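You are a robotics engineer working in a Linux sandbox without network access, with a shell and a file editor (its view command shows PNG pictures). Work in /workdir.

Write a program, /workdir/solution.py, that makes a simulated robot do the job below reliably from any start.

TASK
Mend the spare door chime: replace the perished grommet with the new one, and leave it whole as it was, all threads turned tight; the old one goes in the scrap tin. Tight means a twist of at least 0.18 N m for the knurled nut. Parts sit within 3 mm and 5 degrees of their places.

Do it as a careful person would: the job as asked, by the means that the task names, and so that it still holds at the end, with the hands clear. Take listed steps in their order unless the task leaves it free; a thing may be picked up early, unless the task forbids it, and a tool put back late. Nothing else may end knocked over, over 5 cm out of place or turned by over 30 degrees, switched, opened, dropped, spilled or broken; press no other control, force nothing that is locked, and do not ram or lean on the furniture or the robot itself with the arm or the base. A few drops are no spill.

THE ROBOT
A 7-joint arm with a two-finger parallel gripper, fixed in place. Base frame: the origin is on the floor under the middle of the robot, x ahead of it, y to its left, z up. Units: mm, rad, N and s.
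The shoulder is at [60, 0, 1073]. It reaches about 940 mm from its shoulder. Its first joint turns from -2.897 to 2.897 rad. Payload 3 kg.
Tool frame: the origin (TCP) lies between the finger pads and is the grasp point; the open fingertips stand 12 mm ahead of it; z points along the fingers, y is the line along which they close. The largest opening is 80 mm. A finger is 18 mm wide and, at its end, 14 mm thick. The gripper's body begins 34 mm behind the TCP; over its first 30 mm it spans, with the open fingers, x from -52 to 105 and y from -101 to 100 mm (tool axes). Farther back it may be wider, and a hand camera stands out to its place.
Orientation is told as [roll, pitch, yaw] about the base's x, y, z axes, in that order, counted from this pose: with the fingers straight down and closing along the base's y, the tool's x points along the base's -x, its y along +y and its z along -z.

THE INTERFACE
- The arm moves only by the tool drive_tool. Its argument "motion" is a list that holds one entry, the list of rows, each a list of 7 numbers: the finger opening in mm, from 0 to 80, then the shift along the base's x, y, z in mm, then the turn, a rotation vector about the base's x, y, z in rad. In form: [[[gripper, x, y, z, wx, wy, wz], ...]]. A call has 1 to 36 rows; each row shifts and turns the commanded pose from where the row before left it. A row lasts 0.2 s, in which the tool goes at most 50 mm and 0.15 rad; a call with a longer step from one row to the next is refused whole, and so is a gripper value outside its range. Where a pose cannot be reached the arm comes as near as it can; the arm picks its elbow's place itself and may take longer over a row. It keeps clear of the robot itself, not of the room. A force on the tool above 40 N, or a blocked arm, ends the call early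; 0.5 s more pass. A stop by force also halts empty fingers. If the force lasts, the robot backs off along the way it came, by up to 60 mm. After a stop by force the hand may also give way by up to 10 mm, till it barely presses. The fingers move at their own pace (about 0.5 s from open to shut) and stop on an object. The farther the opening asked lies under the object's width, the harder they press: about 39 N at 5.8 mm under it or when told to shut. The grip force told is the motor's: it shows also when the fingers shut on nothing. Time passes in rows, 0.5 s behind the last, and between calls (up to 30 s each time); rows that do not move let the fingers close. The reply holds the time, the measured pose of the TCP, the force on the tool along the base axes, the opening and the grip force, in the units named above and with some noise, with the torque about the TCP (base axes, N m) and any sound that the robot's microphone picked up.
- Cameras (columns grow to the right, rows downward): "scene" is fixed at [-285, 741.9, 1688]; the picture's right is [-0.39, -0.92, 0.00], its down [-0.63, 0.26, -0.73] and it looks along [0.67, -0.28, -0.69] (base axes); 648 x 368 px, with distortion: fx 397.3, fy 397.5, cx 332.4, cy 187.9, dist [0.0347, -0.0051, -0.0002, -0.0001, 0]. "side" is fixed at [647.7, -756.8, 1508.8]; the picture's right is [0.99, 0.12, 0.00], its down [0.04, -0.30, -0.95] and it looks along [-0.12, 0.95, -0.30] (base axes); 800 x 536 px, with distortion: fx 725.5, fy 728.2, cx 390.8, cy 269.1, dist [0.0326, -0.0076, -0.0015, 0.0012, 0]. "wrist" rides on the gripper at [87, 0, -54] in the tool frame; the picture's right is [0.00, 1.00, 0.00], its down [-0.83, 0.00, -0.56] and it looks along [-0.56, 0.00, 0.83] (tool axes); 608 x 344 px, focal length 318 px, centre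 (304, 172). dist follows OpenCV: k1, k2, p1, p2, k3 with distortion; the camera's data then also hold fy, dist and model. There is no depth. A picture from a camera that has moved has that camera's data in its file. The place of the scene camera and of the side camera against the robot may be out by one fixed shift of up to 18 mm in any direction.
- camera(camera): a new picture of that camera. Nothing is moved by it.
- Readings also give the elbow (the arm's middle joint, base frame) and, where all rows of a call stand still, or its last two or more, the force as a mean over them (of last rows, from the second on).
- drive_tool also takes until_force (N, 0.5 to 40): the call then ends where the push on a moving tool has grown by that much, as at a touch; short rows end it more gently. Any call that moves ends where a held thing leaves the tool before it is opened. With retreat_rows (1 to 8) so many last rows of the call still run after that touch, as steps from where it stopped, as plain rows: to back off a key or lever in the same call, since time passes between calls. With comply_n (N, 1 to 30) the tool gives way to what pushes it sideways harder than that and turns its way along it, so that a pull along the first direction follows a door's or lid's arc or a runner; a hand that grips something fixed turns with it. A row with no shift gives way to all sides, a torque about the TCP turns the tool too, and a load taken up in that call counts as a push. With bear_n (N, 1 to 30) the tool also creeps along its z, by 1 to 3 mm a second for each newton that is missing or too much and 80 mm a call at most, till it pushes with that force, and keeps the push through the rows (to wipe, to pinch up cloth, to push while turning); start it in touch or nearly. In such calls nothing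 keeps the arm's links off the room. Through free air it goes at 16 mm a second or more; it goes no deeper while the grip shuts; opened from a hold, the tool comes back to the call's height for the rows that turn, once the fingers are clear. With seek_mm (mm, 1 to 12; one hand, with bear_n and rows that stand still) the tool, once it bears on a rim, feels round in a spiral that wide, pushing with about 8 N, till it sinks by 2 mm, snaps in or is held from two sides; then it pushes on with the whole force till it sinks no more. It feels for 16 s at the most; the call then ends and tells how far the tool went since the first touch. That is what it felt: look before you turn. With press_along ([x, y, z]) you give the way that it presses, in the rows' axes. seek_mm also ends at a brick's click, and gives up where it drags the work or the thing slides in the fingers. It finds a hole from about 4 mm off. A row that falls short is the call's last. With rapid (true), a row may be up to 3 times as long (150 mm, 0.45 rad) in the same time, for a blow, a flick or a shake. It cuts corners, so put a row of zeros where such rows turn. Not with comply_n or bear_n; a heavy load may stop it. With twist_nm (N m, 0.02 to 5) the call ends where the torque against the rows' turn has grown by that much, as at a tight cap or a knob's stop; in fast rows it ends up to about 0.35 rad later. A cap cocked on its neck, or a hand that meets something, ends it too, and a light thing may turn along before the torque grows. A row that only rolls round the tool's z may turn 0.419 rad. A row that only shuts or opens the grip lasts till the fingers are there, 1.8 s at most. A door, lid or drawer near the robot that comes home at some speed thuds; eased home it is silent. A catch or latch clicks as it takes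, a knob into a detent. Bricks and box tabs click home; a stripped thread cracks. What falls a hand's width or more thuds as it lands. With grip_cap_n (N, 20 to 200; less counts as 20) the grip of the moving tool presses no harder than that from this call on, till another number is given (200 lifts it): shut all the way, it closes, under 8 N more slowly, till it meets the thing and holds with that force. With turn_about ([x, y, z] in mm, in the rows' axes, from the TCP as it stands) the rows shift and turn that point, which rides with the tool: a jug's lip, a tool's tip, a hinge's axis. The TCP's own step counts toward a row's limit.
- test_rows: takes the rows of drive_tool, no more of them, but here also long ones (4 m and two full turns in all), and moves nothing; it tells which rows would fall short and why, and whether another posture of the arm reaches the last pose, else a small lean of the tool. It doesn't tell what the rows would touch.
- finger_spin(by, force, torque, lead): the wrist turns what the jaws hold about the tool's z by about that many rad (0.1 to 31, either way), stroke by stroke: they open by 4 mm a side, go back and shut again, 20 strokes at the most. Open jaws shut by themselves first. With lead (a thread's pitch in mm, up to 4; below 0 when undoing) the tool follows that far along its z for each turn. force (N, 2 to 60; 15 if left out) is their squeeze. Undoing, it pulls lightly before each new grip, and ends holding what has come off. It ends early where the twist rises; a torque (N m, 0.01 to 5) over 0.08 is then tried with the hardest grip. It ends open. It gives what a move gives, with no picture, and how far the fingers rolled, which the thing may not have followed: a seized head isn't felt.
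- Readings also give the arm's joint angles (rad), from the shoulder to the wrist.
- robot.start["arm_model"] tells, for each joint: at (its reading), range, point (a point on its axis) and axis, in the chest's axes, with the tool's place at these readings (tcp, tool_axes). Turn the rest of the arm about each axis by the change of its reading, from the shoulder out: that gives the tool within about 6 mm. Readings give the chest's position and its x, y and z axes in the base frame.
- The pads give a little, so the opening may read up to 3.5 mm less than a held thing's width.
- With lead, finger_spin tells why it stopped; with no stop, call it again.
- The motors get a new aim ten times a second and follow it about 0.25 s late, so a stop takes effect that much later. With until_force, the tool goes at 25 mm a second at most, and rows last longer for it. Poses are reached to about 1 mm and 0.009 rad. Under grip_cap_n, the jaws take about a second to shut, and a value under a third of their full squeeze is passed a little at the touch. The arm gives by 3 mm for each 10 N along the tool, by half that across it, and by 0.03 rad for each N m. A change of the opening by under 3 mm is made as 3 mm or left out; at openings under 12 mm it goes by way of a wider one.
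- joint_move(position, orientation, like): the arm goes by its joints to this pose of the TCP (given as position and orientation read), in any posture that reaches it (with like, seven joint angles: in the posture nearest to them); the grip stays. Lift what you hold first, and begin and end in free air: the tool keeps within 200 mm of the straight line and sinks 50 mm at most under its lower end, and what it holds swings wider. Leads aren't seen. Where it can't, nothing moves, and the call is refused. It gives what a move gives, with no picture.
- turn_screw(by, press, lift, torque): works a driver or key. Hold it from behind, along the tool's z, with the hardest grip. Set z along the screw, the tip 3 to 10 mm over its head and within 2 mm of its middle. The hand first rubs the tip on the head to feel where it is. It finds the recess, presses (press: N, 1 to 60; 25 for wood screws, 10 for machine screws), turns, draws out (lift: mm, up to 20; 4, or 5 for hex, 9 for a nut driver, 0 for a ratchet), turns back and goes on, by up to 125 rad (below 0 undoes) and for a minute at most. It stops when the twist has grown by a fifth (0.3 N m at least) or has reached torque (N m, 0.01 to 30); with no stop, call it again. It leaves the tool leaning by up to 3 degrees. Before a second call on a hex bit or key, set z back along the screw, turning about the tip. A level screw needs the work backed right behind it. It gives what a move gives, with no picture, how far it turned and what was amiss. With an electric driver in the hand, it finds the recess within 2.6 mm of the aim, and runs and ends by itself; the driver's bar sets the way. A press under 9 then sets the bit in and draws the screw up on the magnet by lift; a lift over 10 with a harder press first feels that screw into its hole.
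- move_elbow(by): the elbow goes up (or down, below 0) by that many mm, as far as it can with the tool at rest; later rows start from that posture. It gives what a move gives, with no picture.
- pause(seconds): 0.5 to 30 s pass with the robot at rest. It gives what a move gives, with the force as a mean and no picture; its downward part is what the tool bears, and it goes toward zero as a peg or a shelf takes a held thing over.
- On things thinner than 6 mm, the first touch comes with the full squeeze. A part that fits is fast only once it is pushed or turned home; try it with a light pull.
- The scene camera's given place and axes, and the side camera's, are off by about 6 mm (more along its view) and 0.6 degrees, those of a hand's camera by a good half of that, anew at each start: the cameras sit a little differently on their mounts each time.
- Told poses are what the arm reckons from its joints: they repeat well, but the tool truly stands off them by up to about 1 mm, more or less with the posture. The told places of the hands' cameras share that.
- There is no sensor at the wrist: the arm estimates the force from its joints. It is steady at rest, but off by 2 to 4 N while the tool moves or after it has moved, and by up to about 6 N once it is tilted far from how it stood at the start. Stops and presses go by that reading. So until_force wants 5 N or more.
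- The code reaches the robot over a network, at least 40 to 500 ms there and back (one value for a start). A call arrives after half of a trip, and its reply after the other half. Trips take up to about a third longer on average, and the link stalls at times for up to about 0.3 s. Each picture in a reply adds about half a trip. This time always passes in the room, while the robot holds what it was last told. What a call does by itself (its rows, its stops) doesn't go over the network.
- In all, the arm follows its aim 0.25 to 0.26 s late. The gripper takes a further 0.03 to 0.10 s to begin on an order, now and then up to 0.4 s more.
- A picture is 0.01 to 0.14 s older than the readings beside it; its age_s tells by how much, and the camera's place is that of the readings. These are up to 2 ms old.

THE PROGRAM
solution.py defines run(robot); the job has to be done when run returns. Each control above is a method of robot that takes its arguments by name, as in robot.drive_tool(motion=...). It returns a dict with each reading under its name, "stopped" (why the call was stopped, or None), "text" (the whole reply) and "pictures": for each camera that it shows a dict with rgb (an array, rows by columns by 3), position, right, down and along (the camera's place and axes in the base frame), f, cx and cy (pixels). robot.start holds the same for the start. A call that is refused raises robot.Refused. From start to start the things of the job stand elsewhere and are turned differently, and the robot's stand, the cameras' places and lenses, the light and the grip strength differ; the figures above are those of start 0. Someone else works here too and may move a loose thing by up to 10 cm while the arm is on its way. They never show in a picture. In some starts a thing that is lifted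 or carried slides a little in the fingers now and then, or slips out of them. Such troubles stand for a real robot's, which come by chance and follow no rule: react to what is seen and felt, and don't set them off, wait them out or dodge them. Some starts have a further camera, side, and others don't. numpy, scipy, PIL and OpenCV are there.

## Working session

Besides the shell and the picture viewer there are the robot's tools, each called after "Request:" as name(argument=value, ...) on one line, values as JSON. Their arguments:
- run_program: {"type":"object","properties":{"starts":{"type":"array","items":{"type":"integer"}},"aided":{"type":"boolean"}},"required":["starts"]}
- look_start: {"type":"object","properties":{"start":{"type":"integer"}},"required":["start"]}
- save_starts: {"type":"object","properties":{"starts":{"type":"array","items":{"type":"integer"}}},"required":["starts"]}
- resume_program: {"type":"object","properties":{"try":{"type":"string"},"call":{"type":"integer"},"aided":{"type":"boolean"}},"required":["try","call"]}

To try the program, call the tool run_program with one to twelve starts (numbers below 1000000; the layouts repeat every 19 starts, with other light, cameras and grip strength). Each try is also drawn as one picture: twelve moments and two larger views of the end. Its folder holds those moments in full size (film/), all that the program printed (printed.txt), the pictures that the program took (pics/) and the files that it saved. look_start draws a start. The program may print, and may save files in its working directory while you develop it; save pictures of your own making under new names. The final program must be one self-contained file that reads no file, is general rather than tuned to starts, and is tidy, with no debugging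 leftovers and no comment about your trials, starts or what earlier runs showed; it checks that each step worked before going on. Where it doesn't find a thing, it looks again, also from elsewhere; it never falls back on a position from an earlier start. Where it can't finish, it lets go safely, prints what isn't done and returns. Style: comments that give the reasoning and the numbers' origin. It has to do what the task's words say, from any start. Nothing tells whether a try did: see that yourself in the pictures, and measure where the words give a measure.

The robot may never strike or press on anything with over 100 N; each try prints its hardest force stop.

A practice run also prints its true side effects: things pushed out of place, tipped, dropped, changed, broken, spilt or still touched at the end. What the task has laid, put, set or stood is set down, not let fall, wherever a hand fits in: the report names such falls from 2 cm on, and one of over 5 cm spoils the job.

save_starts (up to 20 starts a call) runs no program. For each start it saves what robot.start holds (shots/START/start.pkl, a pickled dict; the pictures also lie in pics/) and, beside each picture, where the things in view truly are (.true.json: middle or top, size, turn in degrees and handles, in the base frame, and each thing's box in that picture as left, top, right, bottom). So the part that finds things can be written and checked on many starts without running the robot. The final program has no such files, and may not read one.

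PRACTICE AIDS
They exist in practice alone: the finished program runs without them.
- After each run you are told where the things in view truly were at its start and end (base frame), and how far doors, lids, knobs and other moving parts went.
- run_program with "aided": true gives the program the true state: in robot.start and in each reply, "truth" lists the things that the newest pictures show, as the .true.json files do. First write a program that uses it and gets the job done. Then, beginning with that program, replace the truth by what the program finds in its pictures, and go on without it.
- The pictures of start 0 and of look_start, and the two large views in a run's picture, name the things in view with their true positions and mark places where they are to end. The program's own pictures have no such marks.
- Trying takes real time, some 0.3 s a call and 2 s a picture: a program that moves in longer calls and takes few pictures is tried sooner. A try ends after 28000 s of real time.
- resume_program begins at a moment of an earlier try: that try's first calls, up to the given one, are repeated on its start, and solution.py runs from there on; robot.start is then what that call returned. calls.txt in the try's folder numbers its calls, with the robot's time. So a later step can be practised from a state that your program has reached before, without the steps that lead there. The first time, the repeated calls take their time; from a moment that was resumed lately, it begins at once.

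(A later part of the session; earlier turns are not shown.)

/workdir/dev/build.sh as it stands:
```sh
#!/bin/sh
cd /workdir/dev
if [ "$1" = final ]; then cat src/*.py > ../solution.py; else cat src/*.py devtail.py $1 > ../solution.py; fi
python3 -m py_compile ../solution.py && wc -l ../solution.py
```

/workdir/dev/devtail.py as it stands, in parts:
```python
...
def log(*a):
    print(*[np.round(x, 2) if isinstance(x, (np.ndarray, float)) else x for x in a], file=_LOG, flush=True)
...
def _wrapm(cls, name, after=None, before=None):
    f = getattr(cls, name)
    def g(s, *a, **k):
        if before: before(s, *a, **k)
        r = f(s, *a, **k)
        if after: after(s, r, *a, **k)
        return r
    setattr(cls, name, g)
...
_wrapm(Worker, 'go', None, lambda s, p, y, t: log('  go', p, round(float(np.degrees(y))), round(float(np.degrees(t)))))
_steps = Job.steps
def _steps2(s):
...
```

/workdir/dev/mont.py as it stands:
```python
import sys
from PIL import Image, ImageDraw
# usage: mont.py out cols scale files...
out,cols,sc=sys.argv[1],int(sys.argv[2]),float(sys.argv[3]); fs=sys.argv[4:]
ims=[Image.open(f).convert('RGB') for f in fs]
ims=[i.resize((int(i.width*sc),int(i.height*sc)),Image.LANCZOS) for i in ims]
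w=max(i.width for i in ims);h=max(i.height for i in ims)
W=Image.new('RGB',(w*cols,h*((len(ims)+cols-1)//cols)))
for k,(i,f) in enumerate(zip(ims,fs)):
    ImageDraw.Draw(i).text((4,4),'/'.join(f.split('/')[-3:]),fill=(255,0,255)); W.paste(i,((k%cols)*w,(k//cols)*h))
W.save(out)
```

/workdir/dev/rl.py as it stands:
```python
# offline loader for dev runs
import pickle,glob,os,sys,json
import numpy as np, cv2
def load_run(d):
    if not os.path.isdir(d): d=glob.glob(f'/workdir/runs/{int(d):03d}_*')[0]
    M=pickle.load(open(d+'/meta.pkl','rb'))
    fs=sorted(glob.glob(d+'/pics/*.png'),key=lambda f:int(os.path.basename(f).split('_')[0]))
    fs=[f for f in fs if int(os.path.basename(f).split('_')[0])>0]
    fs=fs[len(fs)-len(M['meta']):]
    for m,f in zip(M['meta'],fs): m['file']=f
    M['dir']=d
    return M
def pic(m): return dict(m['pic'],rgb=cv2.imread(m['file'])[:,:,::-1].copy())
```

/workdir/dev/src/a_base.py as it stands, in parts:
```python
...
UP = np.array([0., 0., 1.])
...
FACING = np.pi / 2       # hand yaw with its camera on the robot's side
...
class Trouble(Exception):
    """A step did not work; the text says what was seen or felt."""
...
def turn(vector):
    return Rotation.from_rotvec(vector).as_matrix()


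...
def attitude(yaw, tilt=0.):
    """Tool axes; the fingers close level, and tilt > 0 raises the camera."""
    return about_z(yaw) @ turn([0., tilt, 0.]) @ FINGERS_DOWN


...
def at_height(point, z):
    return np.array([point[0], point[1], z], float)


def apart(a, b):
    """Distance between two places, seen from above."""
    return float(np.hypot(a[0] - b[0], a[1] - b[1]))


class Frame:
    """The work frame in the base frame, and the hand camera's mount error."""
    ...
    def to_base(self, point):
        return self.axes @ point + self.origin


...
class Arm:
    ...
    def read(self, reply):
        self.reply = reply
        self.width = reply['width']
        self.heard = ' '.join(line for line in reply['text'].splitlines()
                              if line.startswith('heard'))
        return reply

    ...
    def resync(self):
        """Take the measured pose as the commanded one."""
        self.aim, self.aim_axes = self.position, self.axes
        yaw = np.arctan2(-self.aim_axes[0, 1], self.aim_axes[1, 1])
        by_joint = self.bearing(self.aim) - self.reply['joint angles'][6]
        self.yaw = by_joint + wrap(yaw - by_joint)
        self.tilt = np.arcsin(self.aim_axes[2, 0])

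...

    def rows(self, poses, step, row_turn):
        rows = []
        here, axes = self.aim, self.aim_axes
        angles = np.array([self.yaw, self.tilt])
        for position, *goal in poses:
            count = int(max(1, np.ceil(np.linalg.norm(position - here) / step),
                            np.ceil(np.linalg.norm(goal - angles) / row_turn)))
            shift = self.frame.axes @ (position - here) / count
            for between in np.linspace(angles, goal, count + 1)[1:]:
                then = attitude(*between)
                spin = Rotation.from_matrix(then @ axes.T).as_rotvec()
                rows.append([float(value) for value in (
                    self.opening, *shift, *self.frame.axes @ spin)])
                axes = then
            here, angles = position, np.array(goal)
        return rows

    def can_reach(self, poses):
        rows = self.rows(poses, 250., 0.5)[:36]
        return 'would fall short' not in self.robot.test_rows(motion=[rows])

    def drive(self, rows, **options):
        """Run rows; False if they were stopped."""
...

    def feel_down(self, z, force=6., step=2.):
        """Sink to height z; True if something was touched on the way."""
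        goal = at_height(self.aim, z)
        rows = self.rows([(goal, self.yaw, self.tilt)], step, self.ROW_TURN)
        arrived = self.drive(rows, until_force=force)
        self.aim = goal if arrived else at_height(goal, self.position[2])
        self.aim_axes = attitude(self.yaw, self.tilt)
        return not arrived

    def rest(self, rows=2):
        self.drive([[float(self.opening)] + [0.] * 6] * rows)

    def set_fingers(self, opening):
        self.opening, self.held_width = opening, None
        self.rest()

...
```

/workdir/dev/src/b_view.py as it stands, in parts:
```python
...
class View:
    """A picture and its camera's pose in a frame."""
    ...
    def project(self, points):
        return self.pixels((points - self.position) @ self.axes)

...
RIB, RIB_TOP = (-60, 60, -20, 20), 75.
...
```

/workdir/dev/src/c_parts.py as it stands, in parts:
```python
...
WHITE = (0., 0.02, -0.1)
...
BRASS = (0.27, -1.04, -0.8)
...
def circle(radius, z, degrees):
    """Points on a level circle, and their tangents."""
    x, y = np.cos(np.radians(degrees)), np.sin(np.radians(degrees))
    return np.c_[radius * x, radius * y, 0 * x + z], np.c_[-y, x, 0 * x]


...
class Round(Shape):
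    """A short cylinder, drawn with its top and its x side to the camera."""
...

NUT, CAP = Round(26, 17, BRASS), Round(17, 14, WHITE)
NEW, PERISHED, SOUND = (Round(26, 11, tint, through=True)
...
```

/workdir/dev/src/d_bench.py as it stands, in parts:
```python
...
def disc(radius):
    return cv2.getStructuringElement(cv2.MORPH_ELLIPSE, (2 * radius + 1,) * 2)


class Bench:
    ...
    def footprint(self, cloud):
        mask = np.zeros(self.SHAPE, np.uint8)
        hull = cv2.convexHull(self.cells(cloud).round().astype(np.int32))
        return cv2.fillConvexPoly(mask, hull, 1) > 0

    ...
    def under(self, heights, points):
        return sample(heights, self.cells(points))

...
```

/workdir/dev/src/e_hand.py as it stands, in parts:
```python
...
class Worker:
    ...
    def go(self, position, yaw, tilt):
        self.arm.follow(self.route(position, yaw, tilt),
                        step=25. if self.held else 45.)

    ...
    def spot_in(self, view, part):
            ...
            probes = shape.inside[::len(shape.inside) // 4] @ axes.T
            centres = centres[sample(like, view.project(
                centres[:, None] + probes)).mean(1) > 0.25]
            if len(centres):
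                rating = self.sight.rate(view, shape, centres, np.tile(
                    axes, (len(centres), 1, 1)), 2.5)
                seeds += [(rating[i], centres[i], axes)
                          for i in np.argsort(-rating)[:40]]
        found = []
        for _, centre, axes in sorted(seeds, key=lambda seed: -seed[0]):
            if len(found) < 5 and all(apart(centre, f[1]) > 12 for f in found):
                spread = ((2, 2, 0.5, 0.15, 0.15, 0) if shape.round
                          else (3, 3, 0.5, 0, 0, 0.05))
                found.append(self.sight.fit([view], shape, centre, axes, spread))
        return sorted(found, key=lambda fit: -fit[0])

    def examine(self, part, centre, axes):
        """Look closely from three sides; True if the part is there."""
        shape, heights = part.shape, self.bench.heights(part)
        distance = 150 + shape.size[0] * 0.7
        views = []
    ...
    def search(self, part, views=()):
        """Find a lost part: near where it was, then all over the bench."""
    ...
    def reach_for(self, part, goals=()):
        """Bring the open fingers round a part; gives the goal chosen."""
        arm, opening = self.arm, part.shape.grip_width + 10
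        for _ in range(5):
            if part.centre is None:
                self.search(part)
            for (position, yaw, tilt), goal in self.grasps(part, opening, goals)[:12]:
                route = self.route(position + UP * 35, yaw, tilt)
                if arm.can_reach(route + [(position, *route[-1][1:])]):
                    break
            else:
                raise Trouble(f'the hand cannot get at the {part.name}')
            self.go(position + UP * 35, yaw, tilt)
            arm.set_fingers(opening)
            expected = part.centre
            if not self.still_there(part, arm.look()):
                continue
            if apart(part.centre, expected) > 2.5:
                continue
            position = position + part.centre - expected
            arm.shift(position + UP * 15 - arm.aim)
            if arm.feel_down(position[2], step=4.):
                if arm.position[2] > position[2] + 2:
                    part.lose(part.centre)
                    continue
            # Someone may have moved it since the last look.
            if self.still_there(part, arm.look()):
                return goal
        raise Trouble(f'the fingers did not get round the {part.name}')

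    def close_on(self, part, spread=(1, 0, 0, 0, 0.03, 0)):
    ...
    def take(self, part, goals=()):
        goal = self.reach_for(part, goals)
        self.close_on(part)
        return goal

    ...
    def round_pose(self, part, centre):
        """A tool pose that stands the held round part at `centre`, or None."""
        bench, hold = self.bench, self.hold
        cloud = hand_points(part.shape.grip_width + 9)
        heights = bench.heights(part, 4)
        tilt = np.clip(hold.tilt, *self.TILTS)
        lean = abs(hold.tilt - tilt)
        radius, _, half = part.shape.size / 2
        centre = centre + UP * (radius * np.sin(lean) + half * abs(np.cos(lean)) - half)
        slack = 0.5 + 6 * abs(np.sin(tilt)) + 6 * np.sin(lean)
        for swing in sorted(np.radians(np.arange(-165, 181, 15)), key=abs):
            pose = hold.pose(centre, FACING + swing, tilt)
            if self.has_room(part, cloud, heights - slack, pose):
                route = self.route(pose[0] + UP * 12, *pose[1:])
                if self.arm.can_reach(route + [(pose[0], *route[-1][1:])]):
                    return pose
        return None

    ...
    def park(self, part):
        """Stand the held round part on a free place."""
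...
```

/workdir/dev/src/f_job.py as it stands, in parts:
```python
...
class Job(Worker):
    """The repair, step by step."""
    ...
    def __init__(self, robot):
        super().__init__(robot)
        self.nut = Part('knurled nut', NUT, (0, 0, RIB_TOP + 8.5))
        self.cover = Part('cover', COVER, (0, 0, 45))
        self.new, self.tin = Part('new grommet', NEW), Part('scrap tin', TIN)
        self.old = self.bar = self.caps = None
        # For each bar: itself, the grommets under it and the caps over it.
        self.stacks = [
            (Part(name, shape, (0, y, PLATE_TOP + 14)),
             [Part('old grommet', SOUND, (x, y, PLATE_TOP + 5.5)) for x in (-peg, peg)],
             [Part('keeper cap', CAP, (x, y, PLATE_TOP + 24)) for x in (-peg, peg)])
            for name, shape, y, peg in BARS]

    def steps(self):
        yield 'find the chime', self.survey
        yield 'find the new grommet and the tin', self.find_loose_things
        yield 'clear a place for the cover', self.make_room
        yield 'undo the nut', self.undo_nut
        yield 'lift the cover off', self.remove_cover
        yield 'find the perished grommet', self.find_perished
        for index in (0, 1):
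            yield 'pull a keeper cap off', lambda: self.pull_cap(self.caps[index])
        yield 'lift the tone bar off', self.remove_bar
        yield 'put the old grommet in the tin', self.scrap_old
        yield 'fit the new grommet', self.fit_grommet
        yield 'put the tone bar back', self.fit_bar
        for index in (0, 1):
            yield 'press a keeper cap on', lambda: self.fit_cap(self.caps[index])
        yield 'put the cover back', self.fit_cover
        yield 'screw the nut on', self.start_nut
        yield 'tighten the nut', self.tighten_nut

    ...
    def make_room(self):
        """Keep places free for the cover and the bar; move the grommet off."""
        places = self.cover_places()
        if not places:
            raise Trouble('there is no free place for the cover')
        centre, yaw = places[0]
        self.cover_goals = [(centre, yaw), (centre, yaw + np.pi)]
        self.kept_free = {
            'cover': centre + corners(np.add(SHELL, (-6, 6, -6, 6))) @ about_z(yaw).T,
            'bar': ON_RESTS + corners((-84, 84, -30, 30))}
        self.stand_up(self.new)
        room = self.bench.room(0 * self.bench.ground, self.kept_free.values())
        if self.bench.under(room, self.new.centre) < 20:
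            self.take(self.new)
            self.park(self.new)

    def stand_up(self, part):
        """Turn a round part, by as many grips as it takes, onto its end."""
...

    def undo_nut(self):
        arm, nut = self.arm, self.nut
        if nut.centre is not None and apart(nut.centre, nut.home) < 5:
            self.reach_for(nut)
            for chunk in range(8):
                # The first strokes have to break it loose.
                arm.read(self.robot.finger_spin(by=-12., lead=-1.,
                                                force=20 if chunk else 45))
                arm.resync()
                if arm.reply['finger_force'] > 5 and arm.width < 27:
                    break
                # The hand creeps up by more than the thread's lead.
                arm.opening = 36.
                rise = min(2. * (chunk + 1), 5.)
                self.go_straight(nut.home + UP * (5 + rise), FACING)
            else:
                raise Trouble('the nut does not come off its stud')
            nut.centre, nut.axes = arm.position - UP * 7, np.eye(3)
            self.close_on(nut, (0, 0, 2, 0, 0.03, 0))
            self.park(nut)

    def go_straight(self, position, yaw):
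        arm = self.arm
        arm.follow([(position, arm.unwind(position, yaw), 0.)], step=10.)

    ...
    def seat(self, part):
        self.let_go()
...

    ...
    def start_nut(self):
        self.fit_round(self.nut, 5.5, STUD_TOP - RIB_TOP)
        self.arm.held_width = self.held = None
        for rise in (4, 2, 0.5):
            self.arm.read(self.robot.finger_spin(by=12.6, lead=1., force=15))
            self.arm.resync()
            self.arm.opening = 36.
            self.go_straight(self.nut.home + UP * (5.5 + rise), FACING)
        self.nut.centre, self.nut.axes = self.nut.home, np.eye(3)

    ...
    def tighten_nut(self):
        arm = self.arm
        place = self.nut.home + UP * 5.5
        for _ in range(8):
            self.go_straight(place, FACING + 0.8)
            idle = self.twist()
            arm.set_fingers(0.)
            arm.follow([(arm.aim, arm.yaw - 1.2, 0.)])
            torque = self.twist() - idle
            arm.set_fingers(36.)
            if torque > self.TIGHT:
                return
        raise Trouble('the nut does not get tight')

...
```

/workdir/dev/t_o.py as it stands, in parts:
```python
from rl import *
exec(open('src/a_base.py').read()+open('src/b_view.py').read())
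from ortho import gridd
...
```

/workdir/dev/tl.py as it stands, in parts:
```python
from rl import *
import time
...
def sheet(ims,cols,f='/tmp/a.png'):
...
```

```bash
cd /workdir; grep -v '^#\|^  go' runs/013_start0/log.txt | cut -c1-220 | head -120
```

```text
== find the chime call 0
== find the new grommet and the tin call 50
  spot scrap tin [(0.59, [-260.0, -99.0, 15.0]), (0.59, [-260.0, -99.0, 15.0]), (0.59, [-260.0, -99.0, 15.0])]
  examine scrap tin True rating 0.64 [-257.8   -96.52   12.61] lean 5 0 true-est [ 0.  -0.3  1.9] tilt 0 yaw 21
  spot new grommet [(0.79, [-26.0, -120.0, 16.0]), (0.67, [-26.0, -120.0, 24.0]), (0.67, [-26.0, -120.0, 25.0])]
  examine new grommet True rating 0.77 [ -25.69 -119.91   16.85] lean 4 0 true-est [0.6 1.1 0.6] tilt 0 yaw 158
== clear a place for the cover call 74
!! clear a place for the cover: the hand cannot get at the new grommet
!! clear a place for the cover: the hand cannot get at the new grommet
!! clear a place for the cover: the hand cannot get at the new grommet
!! clear a place for the cover: the hand cannot get at the new grommet
```

```bash
cd /workdir/dev; python3 - <<'EOF'
s=open('src/f_job.py').read()
s=s.replace('''        self.stand_up(self.new)
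        room = self.bench.room(0 * self.bench.ground, self.kept_free.values())
        if self.bench.under(room, self.new.centre) < 20:
            self.take(self.new)
            self.park(self.new)
''','''        self.clear_from('cover')

    def clear_from(self, place):
        """Move the new grommet away if it lies on a place that is needed."""
        bench, new = self.bench, self.new
        if new.centre is None:
            self.search(new)
        taken = bench.footprint(self.kept_free[place]).astype('f4')
        if bench.under(cv2.dilate(taken, disc(12)), new.centre):
            self.take(new)
            self.park(new)
''')
s=s.replace('''        yield 'find the perished grommet', self.find_perished
''','''        yield 'clear the rests', lambda: self.clear_from('bar')
        yield 'lay the new grommet flat', lambda: self.stand_up(self.new)
        yield 'find the perished grommet', self.find_perished
''')
open('src/f_job.py','w').write(s)
s=open('src/e_hand.py').read()
s=s.replace('''        found = []
        for _, centre, axes in sorted(seeds, key=lambda seed: -seed[0]):
            if len(found) < 5 and all(apart(centre, f[1]) > 12 for f in found):
                spread = ((2, 2, 0.5, 0.15, 0.15, 0) if shape.round
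                          else (3, 3, 0.5, 0, 0, 0.05))
                found.append(self.sight.fit([view], shape, centre, axes, spread))
        return sorted(found, key=lambda fit: -fit[0])
''','''        spread = ((2, 2, 0.5, 0.15, 0.15, 0) if shape.round
                  else (3, 3, 0.5, 0, 0, 0.05))
        found = []
        for _, centre, axes in sorted(seeds, key=lambda seed: -seed[0]):
            if len(found) < 5 and all(apart(centre, fit[1]) > shape.size[1]
                                      for fit in found):
                found.append(self.sight.fit([view], shape, centre, axes, spread))
        return sorted(found, key=lambda fit: -fit[0])
''')
open('src/e_hand.py','w').write(s)
EOF
./build.sh
```

```text
1621 ../solution.py
```

Request:
run_program(starts=[0], aided=true)

```text
start 0: the program ran to its end; ended at 612 s after 117 calls; force stops 0; side effects: chime nut is still touched; picture: runs/014_start0/film.png
truly, at the start (base frame, mm): new grommet middle [338.0, 516.0, 917.0], turned 113.0 degrees; chime cover middle [441.0, 582.0, 945.0], turned -45.0 degrees; knurled nut middle [441.0, 582.0, 984.0], turned -45.0 degrees; chime scrap top [189.0, 696.0, 904.0], turned -24.0 degrees; scrap tin middle [189.0, 696.0, 914.0], turned -24.0 degrees
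truly, at the end (base frame, mm): new grommet middle [338.0, 516.0, 917.0], turned 113.0 degrees; chime cover middle [441.0, 581.0, 945.0], turned -45.0 degrees; knurled nut middle [440.0, 582.0, 994.0], turned -148.0 degrees; chime scrap top [189.0, 696.0, 904.0], turned -24.0 degrees; torch middle [515.0, 798.0, 922.0], turned -155.0 degrees; tape measure middle [663.0, 734.0, 933.0], turned 165.0 degrees; scrap tin middle [189.0, 696.0, 914.0], turned -24.0 degrees; battery tester spring contact middle [612.0, 331.0, 925.0], slid to -0.0 (shut 0.0, open 6.0); workbench right drawer middle [585.0, 455.0, 731.0], slid to 0.0 (shut 0.0, open 370.0); rubber mallet middle [833.0, 508.0, 929.0], turned 143.0 degrees; battery tester middle [649.0, 324.0, 915.0], turned -53.0 degrees; battery tester button middle [641.0, 293.0, 920.0], slid to -0.0 (shut 0.0, open 2.0); faucet washer middle [422.0, 1001.0, 1001.0], turned 144.0 degrees; faucet drawer of the organizer middle [422.0, 1000.0, 1014.0], slid to 0.0 (shut 0.0, open 110.0); spare drawer of the organizer middle [422.0, 1000.0, 927.0], slid to 0.0 (shut 0.0, open 110.0); wall anchor middle [424.0, 999.0, 1089.0], turned 144.0 degrees
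truly, parts that move: battery tester spring contact slides from 0 (shut) to 6 (open) mm: -0 at the start, -0 to -0 on the way, -0 at the end; battery tester button slides from 0 (shut) to 2 (open) mm: -0 at the start, -0 to -0 on the way, -0 at the end; anchors drawer of the organizer slides from 0 (shut) to 110 (open) mm: 0 at the start, 0 to 0 on the way, 0 at the end; faucet drawer of the organizer slides from 0 (shut) to 110 (open) mm: 0 at the start, 0 to 0 on the way, 0 at the end; washers drawer of the organizer slides from 0 (shut) to 110 (open) mm: -0 at the start, -0 to -0 on the way, -0 at the end; spare drawer of the organizer slides from 0 (shut) to 110 (open) mm: 0 at the start, 0 to 0 on the way, 0 at the end; felt drawer of the organizer slides from 0 (shut) to 110 (open) mm: 0 at the start, 0 to 0 on the way, 0 at the end; workbench right drawer slides from 0 (shut) to 370 (open) mm: 0 at the start, 0 to 0 on the way, 0 at the end
undo the nut: the nut does not come off its stud
undo the nut: there is no free place for the knurled nut
last: undo the nut
```

```bash
cd /workdir; grep -v '^#\|^  go' runs/014_start0/log.txt | cut -c1-200 | head -120
```

```text
== find the chime call 0
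== find the new grommet and the tin call 50
  spot scrap tin [(0.59, [-248.0, -94.0, 13.0])]
  examine scrap tin True rating 0.64 [-259.87  -96.53   11.84] lean 5 0 true-est [ 2.1 -0.3  2.6] tilt 0 yaw 21
  spot new grommet [(0.8, [-26.0, -120.0, 16.0])]
  examine new grommet True rating 0.77 [ -25.76 -119.99   16.89] lean 4 0 true-est [0.6 1.1 0.6] tilt 0 yaw 158
== clear a place for the cover call 74
== undo the nut call 74
  still knurled nut True rating 0.59 [ 0.53 -2.25 83.5 ] true-est [0.5 2.9 0.9] tilt 0 yaw 0
  still knurled nut True rating 0.5 [ 0.51 -2.63 83.5 ] true-est [0.5 3.3 0.9] tilt 0 yaw 0
!! undo the nut: the nut does not come off its stud
  still knurled nut True rating 0.66 [-1.52  3.95 83.5 ] true-est [ 2.5 -3.3  5.9] tilt 0 yaw -31
  still knurled nut True rating 0.63 [-1.13  3.77 83.5 ] true-est [ 2.1 -3.1  5.9] tilt 0 yaw -31
  still knurled nut True rating 0.57 [-2.56  6.06 83.5 ] true-est [ 3.6 -5.4  5.9] tilt 0 yaw -31
  hold knurled nut rating 0.5 was [-0.01  0.    6.9 ] 0.1 now [-0.01 -0.    1.12] -1.1 true-est [0.7 0.1 1.1] tilt 0 yaw -103
!! undo the nut: there is no free place for the knurled nut
```

```bash
cd /workdir; awk '/undo the nut call/,0' runs/014_start0/log.txt | cut -c1-220 | head -60; ls runs/014_start0/pics | grep png | tail -7; python3 dev/mont.py /tmp/a.png 3 1 $(ls runs/014_start0/pics/*.png | sort -V | tail -6)
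```

```text
== undo the nut call 74
  go [ -0.    0.  122.8] 105 0
# 76 drive_ 14 t 89.4 [ -2.9   0.2 124.4] F [0.6, 0.7, -0.2] Tz -0.01 w 80.0  
# 77 drive_ 2 t 90.8 [ -2.8   0.2 124.8] F [0.9, 0.4, -0.3] Tz 0.1 w 35.8  
# 78 drive_ 1 t 91.7 [ -2.8   0.2 124.7] F [0.8, 0.5, -0.2] Tz 0.1 w 35.8  
# 79 camera wrist
  still knurled nut True rating 0.59 [ 0.53 -2.25 83.5 ] true-est [0.5 2.9 0.9] tilt 0 yaw 0
# 80 drive_ 1 t 93.0 [ -2.1  -2.6 104.7] F [1.1, 0.2, -0.4] Tz 0.05 w 35.8  
# 81 drive_ 4 t 94.5 [-2.  -2.  89.6] F [0.7, 1.2, 1.4] Tz 0.11 w 35.8 {'until_force': 6.0} 
# 82 drive_ 1 t 95.3 [-2.  -2.  89.4] F [0.6, 1.2, 1.3] Tz 0.12 w 35.8  
# 83 camera wrist
  still knurled nut True rating 0.5 [ 0.51 -2.63 83.5 ] true-est [0.5 3.3 0.9] tilt 0 yaw 0
# 84 finger  t 153.2 [-0.3 -0.1 92.6] F [-0.8, 0.5, -1.5] Tz -0.07 w 38.7 {'by': -12.0, 'lead': -1.0, 'force': 45} fingers rolled: -12.008 | strokes: 6
# 85 drive_ 24 t 158.8 [-0.2  0.  90.4] F [-0.3, 1.2, -1.1] Tz -0.1 w 35.8  
# 86 finger  t 209.8 [-0.2  0.4 94. ] F [-0.5, -0.6, -1.7] Tz -0.04 w 39.7 {'by': -12.0, 'lead': -1.0, 'force': 20} fingers rolled: -12.008 | strokes: 5
# 87 drive_ 22 t 215.0 [-0.2  0.  91.6] F [1.0, 0.5, -2.0] Tz -0.04 w 35.5  
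# 88 finger  t 265.6 [-0.5  0.2 95. ] F [-0.4, 0.6, -1.1] Tz 0.05 w 39.4 {'by': -12.0, 'lead': -1.0, 'force': 20} fingers rolled: -12.008 | strokes: 5
# 89 drive_ 22 t 270.6 [ 0.1  0.3 92.6] F [0.2, 0.5, -0.8] Tz -0.15 w 36.5  
# 90 finger  t 331.7 [ 1.6  0.9 94.8] F [-0.2, -0.4, -1.2] Tz -0.11 w 39.7 {'by': -12.0, 'lead': -1.0, 'force': 20} fingers rolled: -12.008 | strokes: 8
# 91 drive_ 17 t 335.9 [ 0.1 -0.7 93.1] F [0.0, 0.2, -1.8] Tz -0.01 w 35.5  
# 92 finger  t 394.1 [-0.7 -0.3 97.4] F [-0.9, 0.1, -1.3] Tz -0.01 w 40.3 {'by': -12.0, 'lead': -1.0, 'force': 20} fingers rolled: -12.008 | strokes: 6
# 93 drive_ 22 t 399.2 [-1.  -0.4 92.7] F [-1.0, -0.4, -0.2] Tz -0.09 w 36.5  
# 94 finger  t 443.9 [-1.1  0.4 93.8] F [0.0, 0.9, -1.3] Tz -0.14 w 40.3 {'by': -12.0, 'lead': -1.0, 'force': 20} fingers rolled: -3.91 | strokes: 6 | stopped: it turns too hard, or the strokes slip, at about 0.50 N m
# 95 drive_ 11 t 446.9 [-0.1  0.1 94. ] F [-0.4, 1.7, -1.0] Tz 0.06 w 36.2  
# 96 finger  t 493.3 [-0.3 -0.1 95. ] F [0.7, 0.1, -0.8] Tz -0.18 w 40.3 {'by': -12.0, 'lead': -1.0, 'force': 20} fingers rolled: -4.608 | strokes: 6 | stopped: it turns too hard, or the strokes slip, at about 0.42 N m
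# 97 drive_ 6 t 495.2 [ 0.   0.1 93.2] F [0.8, -0.8, -1.1] Tz 0.01 w 36.2  
# 98 finger  t 553.5 [-0.5 -0.1 97.5] F [-1.3, 0.8, -2.2] Tz -0.02 w 40.6 {'by': -12.0, 'lead': -1.0, 'force': 20} fingers rolled: -12.008 | strokes: 6
# 99 drive_ 22 t 558.6 [-0.3  0.  93.1] F [-0.3, 1.6, -2.0] Tz -0.02 w 35.5  
!! undo the nut: the nut does not come off its stud
  go [  0.51  -2.63 122.8 ] 105 0
# 101 drive_ 4 t 560.4 [  0.4  -2.1 123.1] F [0.1, 1.1, -3.4] Tz -0.2 w 35.5  
# 102 drive_ 2 t 561.5 [  0.4  -2.3 122.9] F [0.0, 1.2, -3.1] Tz -0.1 w 35.5  
# 103 drive_ 1 t 562.4 [  0.4  -2.3 122.9] F [0.0, 1.1, -3.1] Tz -0.09 w 35.5  
# 104 camera wrist
  still knurled nut True rating 0.66 [-1.52  3.95 83.5 ] true-est [ 2.5 -3.3  5.9] tilt 0 yaw -31
  go [ -1.52   3.95 122.8 ] 105 0
# 106 drive_ 1 t 563.8 [ -2.5   3.8 122.7] F [0.0, 1.0, -2.7] Tz -0.1 w 35.5  
# 107 drive_ 2 t 564.9 [ -2.4   3.7 122.6] F [-0.1, 1.0, -2.8] Tz -0.09 w 35.5  
# 108 drive_ 1 t 565.8 [ -2.4   3.7 122.6] F [0.0, 1.0, -2.8] Tz -0.08 w 35.5  
# 109 camera wrist
  still knurled nut True rating 0.63 [-1.13  3.77 83.5 ] true-est [ 2.1 -3.1  5.9] tilt 0 yaw -31
# 110 drive_ 1 t 567.0 [ -2.3   4.1 102.9] F [0.6, -0.2, -0.3] Tz -0.02 w 35.5  
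# 111 drive_ 4 t 568.5 [-1.5  4.  87.7] F [-0.4, -0.3, 0.3] Tz -0.03 w 35.5 {'until_force': 6.0} 
# 112 drive_ 1 t 569.4 [-1.5  4.  87.7] F [-0.4, -0.3, 0.4] Tz -0.04 w 35.5  
# 113 camera wrist
  still knurled nut True rating 0.57 [-2.56  6.06 83.5 ] true-est [ 3.6 -5.4  5.9] tilt 0 yaw -31
# 114 finger  t 609.3 [-0.4 -0.2 94.4] F [-0.7, 0.3, -3.3] Tz -0.12 w 25.9 {'by': -12.0, 'lead': -1.0, 'force': 45} fingers rolled: -6.842 | strokes: 6 | stopped: it has come off its thread and is still held
# 115 drive_ 2 t 610.4 [-0.4 -0.2 94.3] F [-0.7, 0.3, -3.3] Tz -0.12 w 25.9  
# 116 drive_ 1 t 611.3 [-0.4 -0.2 94.4] F [-0.7, 0.3, -3.4] Tz -0.11 w 25.9  
# 117 camera wrist
  hold knurled nut rating 0.5 was [-0.01  0.    6.9 ] 0.1 now [-0.01 -0.    1.12] -1.1 true-est [0.7 0.1 1.1] tilt 0 yaw -103
!! undo the nut: there is no free place for the knurled nut
087_wrist.png
093_wrist.png
098_wrist.png
127_wrist.png
132_wrist.png
136_wrist.png
141_wrist.png
```

View /tmp/a.png

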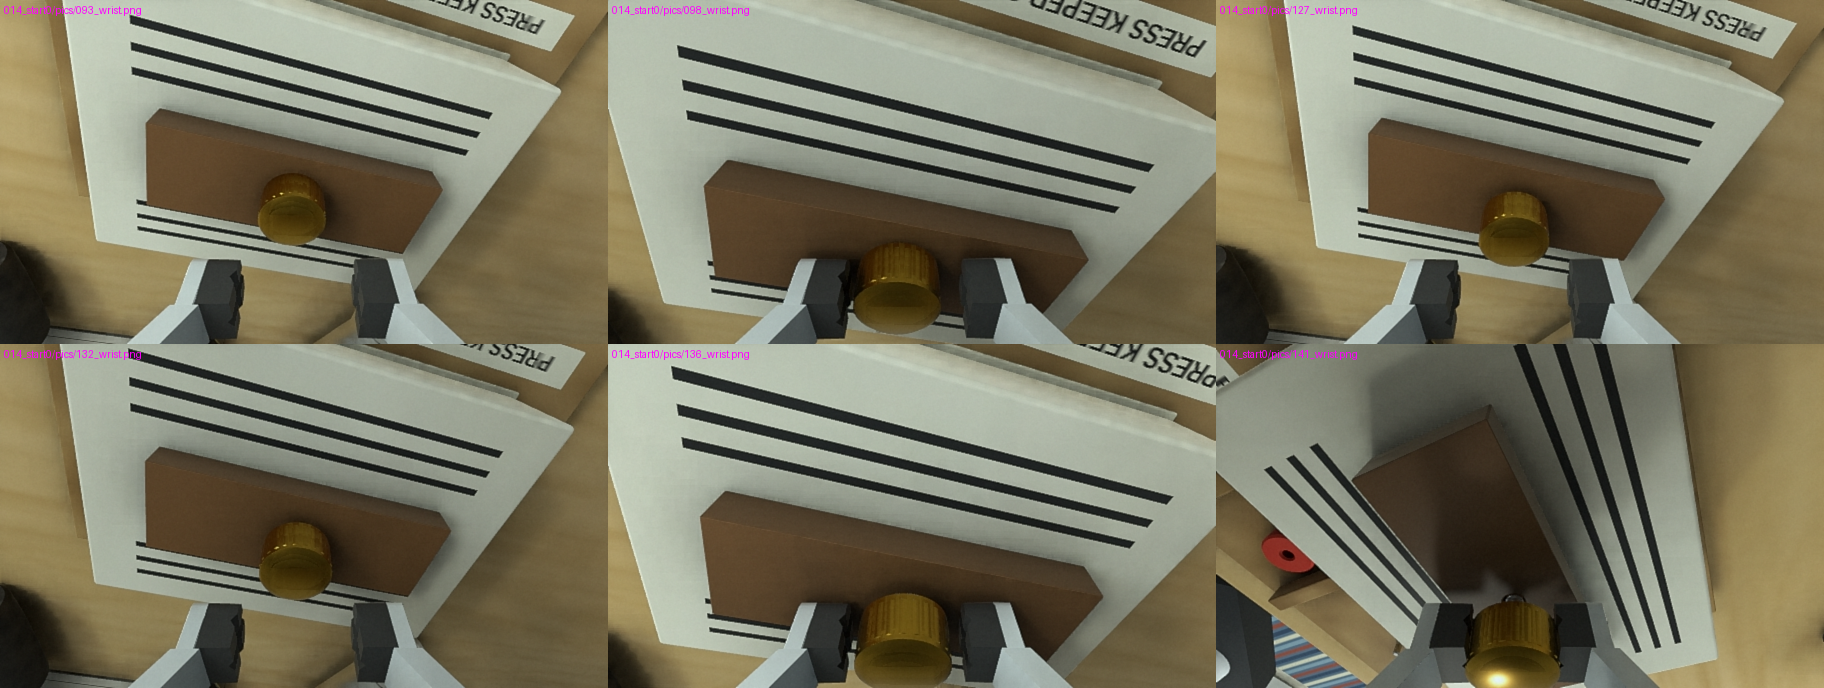

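```bash
cd /workdir/dev; cat > t_n.py <<'EOF'
from tl import *
M=load_run(14); fr=Frame(M['frame']); ms=M['meta']; ims=[]
for i,z in ((-6,83.5),(-5,83.5),(-4,89.3),(-2,89.3),(4,83.5),(5,83.5)):
    m=ms[i]; v=View(pic(m),fr); c=np.array([0,0,z]); s=4
    im=cv2.resize(v.picture['rgb'][:,:,::-1],None,fx=s,fy=s,interpolation=cv2.INTER_CUBIC); im=(255*(im/255.)**.7).astype(np.uint8)
    for r,dz,col in ((13,-8.5,(0,255,0)),(13,8.5,(0,0,255)),(13,4,(255,255,0))):
        for x in v.project(c+circle(r,dz,np.arange(0,360,15))[0]): cv2.circle(im,tuple(((x+.5)*s*16-8).round().astype(int)),24,col,-1,shift=4)
    q=v.project(c)*s; ims.append(cv2.getRectSubPix(im,(440,440),(float(q[0]),float(q[1]))))
sheet(ims,3)
EOF
python3 t_n.py
```

```text
(no output)
```

View /tmp/a.png

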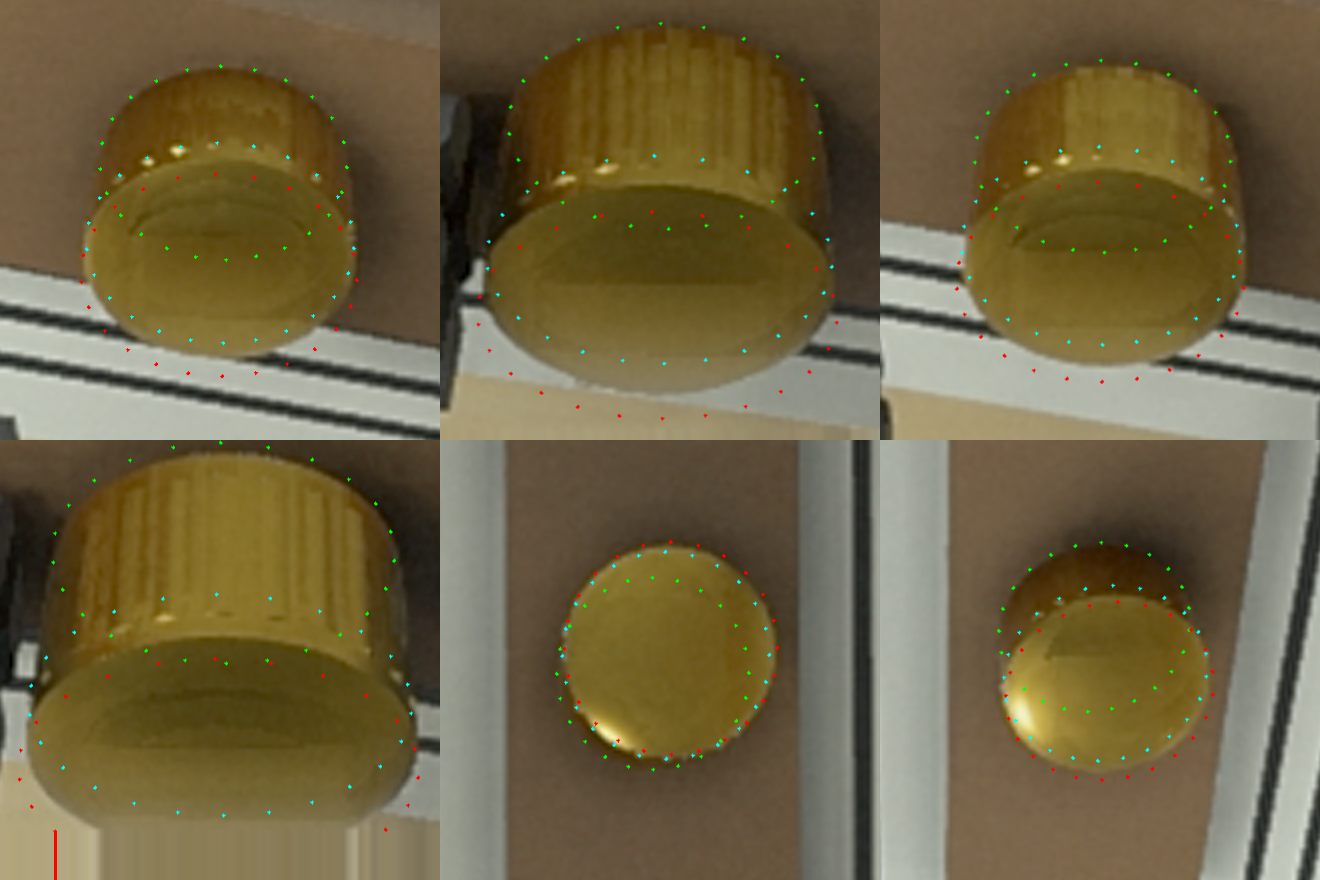

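```bash
cd /workdir/dev; python3 - <<'EOF'
s=open('src/c_parts.py').read()
s=s.replace("NUT, CAP = Round(26, 17, BRASS), Round(17, 14, WHITE)","NUT = Round(26, 15, BRASS)      # up to its rim; a 2 mm dome lies above that\nCAP = Round(17, 14, WHITE)")
open('src/c_parts.py','w').write(s)
s=open('src/a_base.py').read()
old=s[s.index('    def rows(self, poses'):s.index('    def can_reach')]
new='''    def rows(self, poses, step, row_turn):
        """Rows from the commanded pose through the given ones."""
        rows = []
        here, axes = self.frame.to_base(self.aim), self.frame.axes @ self.aim_axes
        start = np.array([*self.aim, self.yaw, self.tilt])
        for position, yaw, tilt in poses:
            end = np.array([*position, yaw, tilt])
            count = max(1, np.linalg.norm((end - start)[:3]) / step,
                        np.linalg.norm((end - start)[3:]) / row_turn)
            for pose in np.linspace(start, end, int(np.ceil(count)) + 1)[1:]:
                # Each row makes up for the rounding of the one before it.
                shift = (self.frame.to_base(pose[:3]) - here).round(1)
                spin = Rotation.from_matrix(
                    self.frame.axes @ attitude(*pose[3:]) @ axes.T).as_rotvec().round(3)
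                rows.append([float(x) for x in (self.opening, *shift, *spin)])
                here, axes = here + shift, turn(spin) @ axes
            start = end
        return rows

'''
s=s.replace(old,new)
old=s[s.index('    def feel_down'):s.index('    def rest(')]
new='''    def feel_to(self, z, force=6., step=2.):
        """Sink or rise to height z; True if something resisted on the way."""
        goal = at_height(self.aim, z)
        rows = self.rows([(goal, self.yaw, self.tilt)], step, self.ROW_TURN)
        arrived = self.drive(rows, until_force=force)
        self.aim = goal if arrived else at_height(goal, self.position[2])
        self.aim_axes = attitude(self.yaw, self.tilt)
        return not arrived

'''
s=s.replace(old,new)
open('src/a_base.py','w').write(s)
for f in ('src/e_hand.py','src/f_job.py'):
    s=open(f).read().replace('feel_down','feel_to'); open(f,'w').write(s)
s=open('src/f_job.py').read()
s=s.replace("(0, 0, RIB_TOP + 8.5)","(0, 0, RIB_TOP + 7.5)")
old=s[s.index('    def undo_nut'):s.index('    def go_straight')]
new='''    def spin_nut(self, angle, force, rise):
        """Turn the nut, gripping it where it stands `rise` mm over its seat."""
        arm = self.arm
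        self.go_straight(self.nut.home + UP * (6.5 + rise), FACING)
        arm.read(self.robot.finger_spin(by=angle, lead=np.sign(angle), force=force))
        arm.resync()
        holding = arm.width < 27
        arm.opening = 0. if holding else 36.
        return holding

    def undo_nut(self):
        arm, nut = self.arm, self.nut
        if nut.centre is not None and apart(nut.centre, nut.home) < 5:
            self.go(nut.home + UP * 25, FACING, 0.)
            arm.set_fingers(36.)
            for chunk in range(8):
                # Two turns at a time, as the hand creeps upwards while it
                # spins. Some five turns of a 1 mm thread hold the nut.
                rise = min(2. * chunk, 5.5)
                holding = self.spin_nut(-12.6, 25 if chunk else 45, rise)
                if not holding and chunk > 1:
                    self.go_straight(nut.home + UP * 12, FACING)
                    arm.set_fingers(0.)
                    holding = not arm.feel_to(arm.aim[2] + 10, force=10.)
                if holding:
                    break
                arm.set_fingers(36.)
            else:
                raise Trouble('the nut does not come off its stud')
            self.go_straight(nut.home + UP * 25, FACING)
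            nut.centre, nut.axes = arm.position - UP * 7, np.eye(3)
            self.close_on(nut, (0, 0, 2, 0, 0.03, 0))
            self.park(nut)

'''
s=s.replace(old,new)
old=s[s.index('        for rise in (4, 2, 0.5):'):s.index('        self.nut.centre, self.nut.axes = self.nut.home')]
new='''        for rise in (5, 3, 1):
            self.spin_nut(12.6, 15, rise)
'''
s=s.replace(old,new).replace("place = self.nut.home + UP * 5.5","place = self.nut.home + UP * 6.5")
open('src/f_job.py','w').write(s)
s=open('src/e_hand.py').read()
s=s.replace('''        slack = 0.5 + 6 * abs(np.sin(tilt)) + 6 * np.sin(lean)
''','''        # If the fingertips land first, the part drops the last bit.
        slack = 4 + 6 * np.sin(lean)
''')
open('src/e_hand.py','w').write(s)
s=open('devtail.py').read()
s=s.replace("_steps = Job.steps","_wrapm(Arm, 'follow', lambda s, r, *a, **k: log('#     miss', s.position - s.aim, Rotation.from_matrix(s.axes @ s.aim_axes.T).as_rotvec() * 100))\n_steps = Job.steps")
open('devtail.py','w').write(s)
EOF
./build.sh
```

```text
1636 ../solution.py
```

Request:
run_program(starts=[0], aided=true)

```text
start 0: the program ran to its end; ended at 287 s after 106 calls; force stops 0; side effects: chime cover is still touched; picture: runs/015_start0/film.png
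truly, at the start (base frame, mm): new grommet middle [338.0, 516.0, 917.0], turned 113.0 degrees; chime cover middle [441.0, 582.0, 945.0], turned -45.0 degrees; knurled nut middle [441.0, 582.0, 984.0], turned -45.0 degrees; chime scrap top [189.0, 696.0, 904.0], turned -24.0 degrees; scrap tin middle [189.0, 696.0, 914.0], turned -24.0 degrees
truly, at the end (base frame, mm): new grommet middle [338.0, 516.0, 917.0], turned 113.0 degrees; long tone bar middle [411.0, 552.0, 936.0], turned -45.0 degrees; short tone bar middle [470.0, 612.0, 936.0], turned -45.0 degrees; chime cover middle [312.0, 751.0, 1024.0], turned -45.0 degrees; keeper cap middle [378.0, 585.0, 946.0], turned -45.0 degrees; keeper cap middle [443.0, 520.0, 946.0], turned -45.0 degrees; keeper cap middle [443.0, 639.0, 946.0], turned -45.0 degrees; knurled nut middle [517.0, 420.0, 909.0], turned -176.0 degrees; chime scrap top [189.0, 696.0, 904.0], turned -24.0 degrees; scrap tin middle [189.0, 696.0, 914.0], turned -24.0 degrees; torch middle [515.0, 798.0, 922.0], turned -155.0 degrees; wall anchor middle [424.0, 999.0, 1089.0], turned 144.0 degrees; faucet drawer of the organizer middle [422.0, 1000.0, 1014.0], slid to 0.0 (shut 0.0, open 110.0); anchors drawer of the organizer middle [422.0, 1000.0, 1099.0], slid to 0.0 (shut 0.0, open 110.0); faucet washer middle [422.0, 1001.0, 1001.0], turned 144.0 degrees; spare drawer of the organizer middle [422.0, 1000.0, 927.0], slid to 0.0 (shut 0.0, open 110.0)
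truly, parts that move: battery tester spring contact slides from 0 (shut) to 6 (open) mm: -0 at the start, -0 to -0 on the way, -0 at the end; battery tester button slides from 0 (shut) to 2 (open) mm: -0 at the start, -0 to -0 on the way, -0 at the end; anchors drawer of the organizer slides from 0 (shut) to 110 (open) mm: 0 at the start, 0 to 0 on the way, 0 at the end; faucet drawer of the organizer slides from 0 (shut) to 110 (open) mm: 0 at the start, 0 to 0 on the way, 0 at the end; washers drawer of the organizer slides from 0 (shut) to 110 (open) mm: -0 at the start, -0 to -0 on the way, -0 at the end; spare drawer of the organizer slides from 0 (shut) to 110 (open) mm: 0 at the start, 0 to 0 on the way, 0 at the end; felt drawer of the organizer slides from 0 (shut) to 110 (open) mm: 0 at the start, 0 to 0 on the way, 0 at the end; workbench right drawer slides from 0 (shut) to 370 (open) mm: 0 at the start, 0 to 0 on the way, 0 at the end
lift the cover off: the arm fell short of a pose
last: lift the cover off
```

```bash
cd /workdir; grep -v '^#\|^  go' runs/015_start0/log.txt | cut -c1-170 | head -120; grep miss runs/015_start0/log.txt | head -24 | cut -c11-
```

```text
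== find the chime call 0
== find the new grommet and the tin call 50
  spot scrap tin [(0.59, [-248.0, -94.0, 12.0])]
  examine scrap tin True rating 0.63 [-259.79  -96.66   12.02] lean 6 0 true-est [ 2.  -0.3  2.3] tilt 0 yaw 21
  spot new grommet [(0.8, [-26.0, -120.0, 16.0])]
  examine new grommet True rating 0.76 [ -25.63 -120.11   17.09] lean 3 0 true-est [0.5 1.2 0.2] tilt 0 yaw 158
== clear a place for the cover call 74
== undo the nut call 74
  hold knurled nut rating 0.64 was [-0.07  0.    6.7 ] -0.0 now [-0.07  0.    7.7 ] 1.4 true-est [ 1.5 -0.3  1.2] tilt 0 yaw -176
== lift the cover off call 92
  still cover True rating 0.71 [-0.34 -0.33 45.  ] true-est [1.4 0.9 0.3] tilt 0 yaw 0
  still cover True rating 0.6 [-0.31 -0.23 45.  ] true-est [1.4 0.8 0.3] tilt 0 yaw 0
  hold cover rating 0.59 was [ 2.03  0.   30.27] -5.8 now [ 1.47  0.   30.27] -5.3 true-est [1.2 0.4 0.3] tilt 0 yaw 0
!! lift the cover off: the arm fell short of a pose
 [ 0.64  0.16 -0.34] [-0.2  -0.1  -0.22]
 [ 0.16 -0.04  0.34] [-0.1  -0.    0.05]
 [ 0.21 -0.19  0.75] [ 0.19  0.07 -0.17]
 [ 0.42 -0.06 -0.15] [-0.41  0.2  -0.08]
 [0.69 0.21 0.15] [ 0.2  -0.   -0.67]
 [0.69 0.77 0.05] [-0.3   0.2  -0.15]
 [-0.64  0.04  0.02] [ 0.5  -0.38 -0.23]
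 [0.49 0.17 0.14] [0.1  0.1  0.13]
 [0.27 0.35 0.51] [-0.21 -0.06 -0.01]
 [-0.59  0.16  0.01] [ 0.02  0.1  -0.37]
 [-0.24 -0.44  0.65] [ 0.16 -0.6  -0.21]
 [0.06 0.42 0.25] [ 0.4  -0.   -0.13]
 [0.74 0.32 0.54] [-0.2  -0.5  -0.18]
 [-0.24 -0.13  0.44] [-0.07 -0.39  0.69]
 [0.03 0.16 0.34] [ 0.03 -0.2  -0.56]
 [-0.25  0.17 -0.01] [-0.2  -0.    0.32]
 [-0.21 -0.12 -0.01] [-0.26  0.25 -0.01]
 [0.4  0.15 0.09] [ 0.23 -0.16 -0.26]
 [ 0.65 -0.01  1.02] [-0.3  -0.2  -0.08]
 [0.15 0.06 0.62] [-0.3  -0.1  -0.38]
 [0.43 0.2  0.12] [ 0.2  -0.2  -0.08]
 [-0.34 -0.15  0.12] [ 0.2   0.2  -0.18]
 [ 0.29  0.06 -0.48] [0.2  0.4  0.52]
 [ 0.43  0.01 -0.17] [-0.14 -0.29 -0.32]
```

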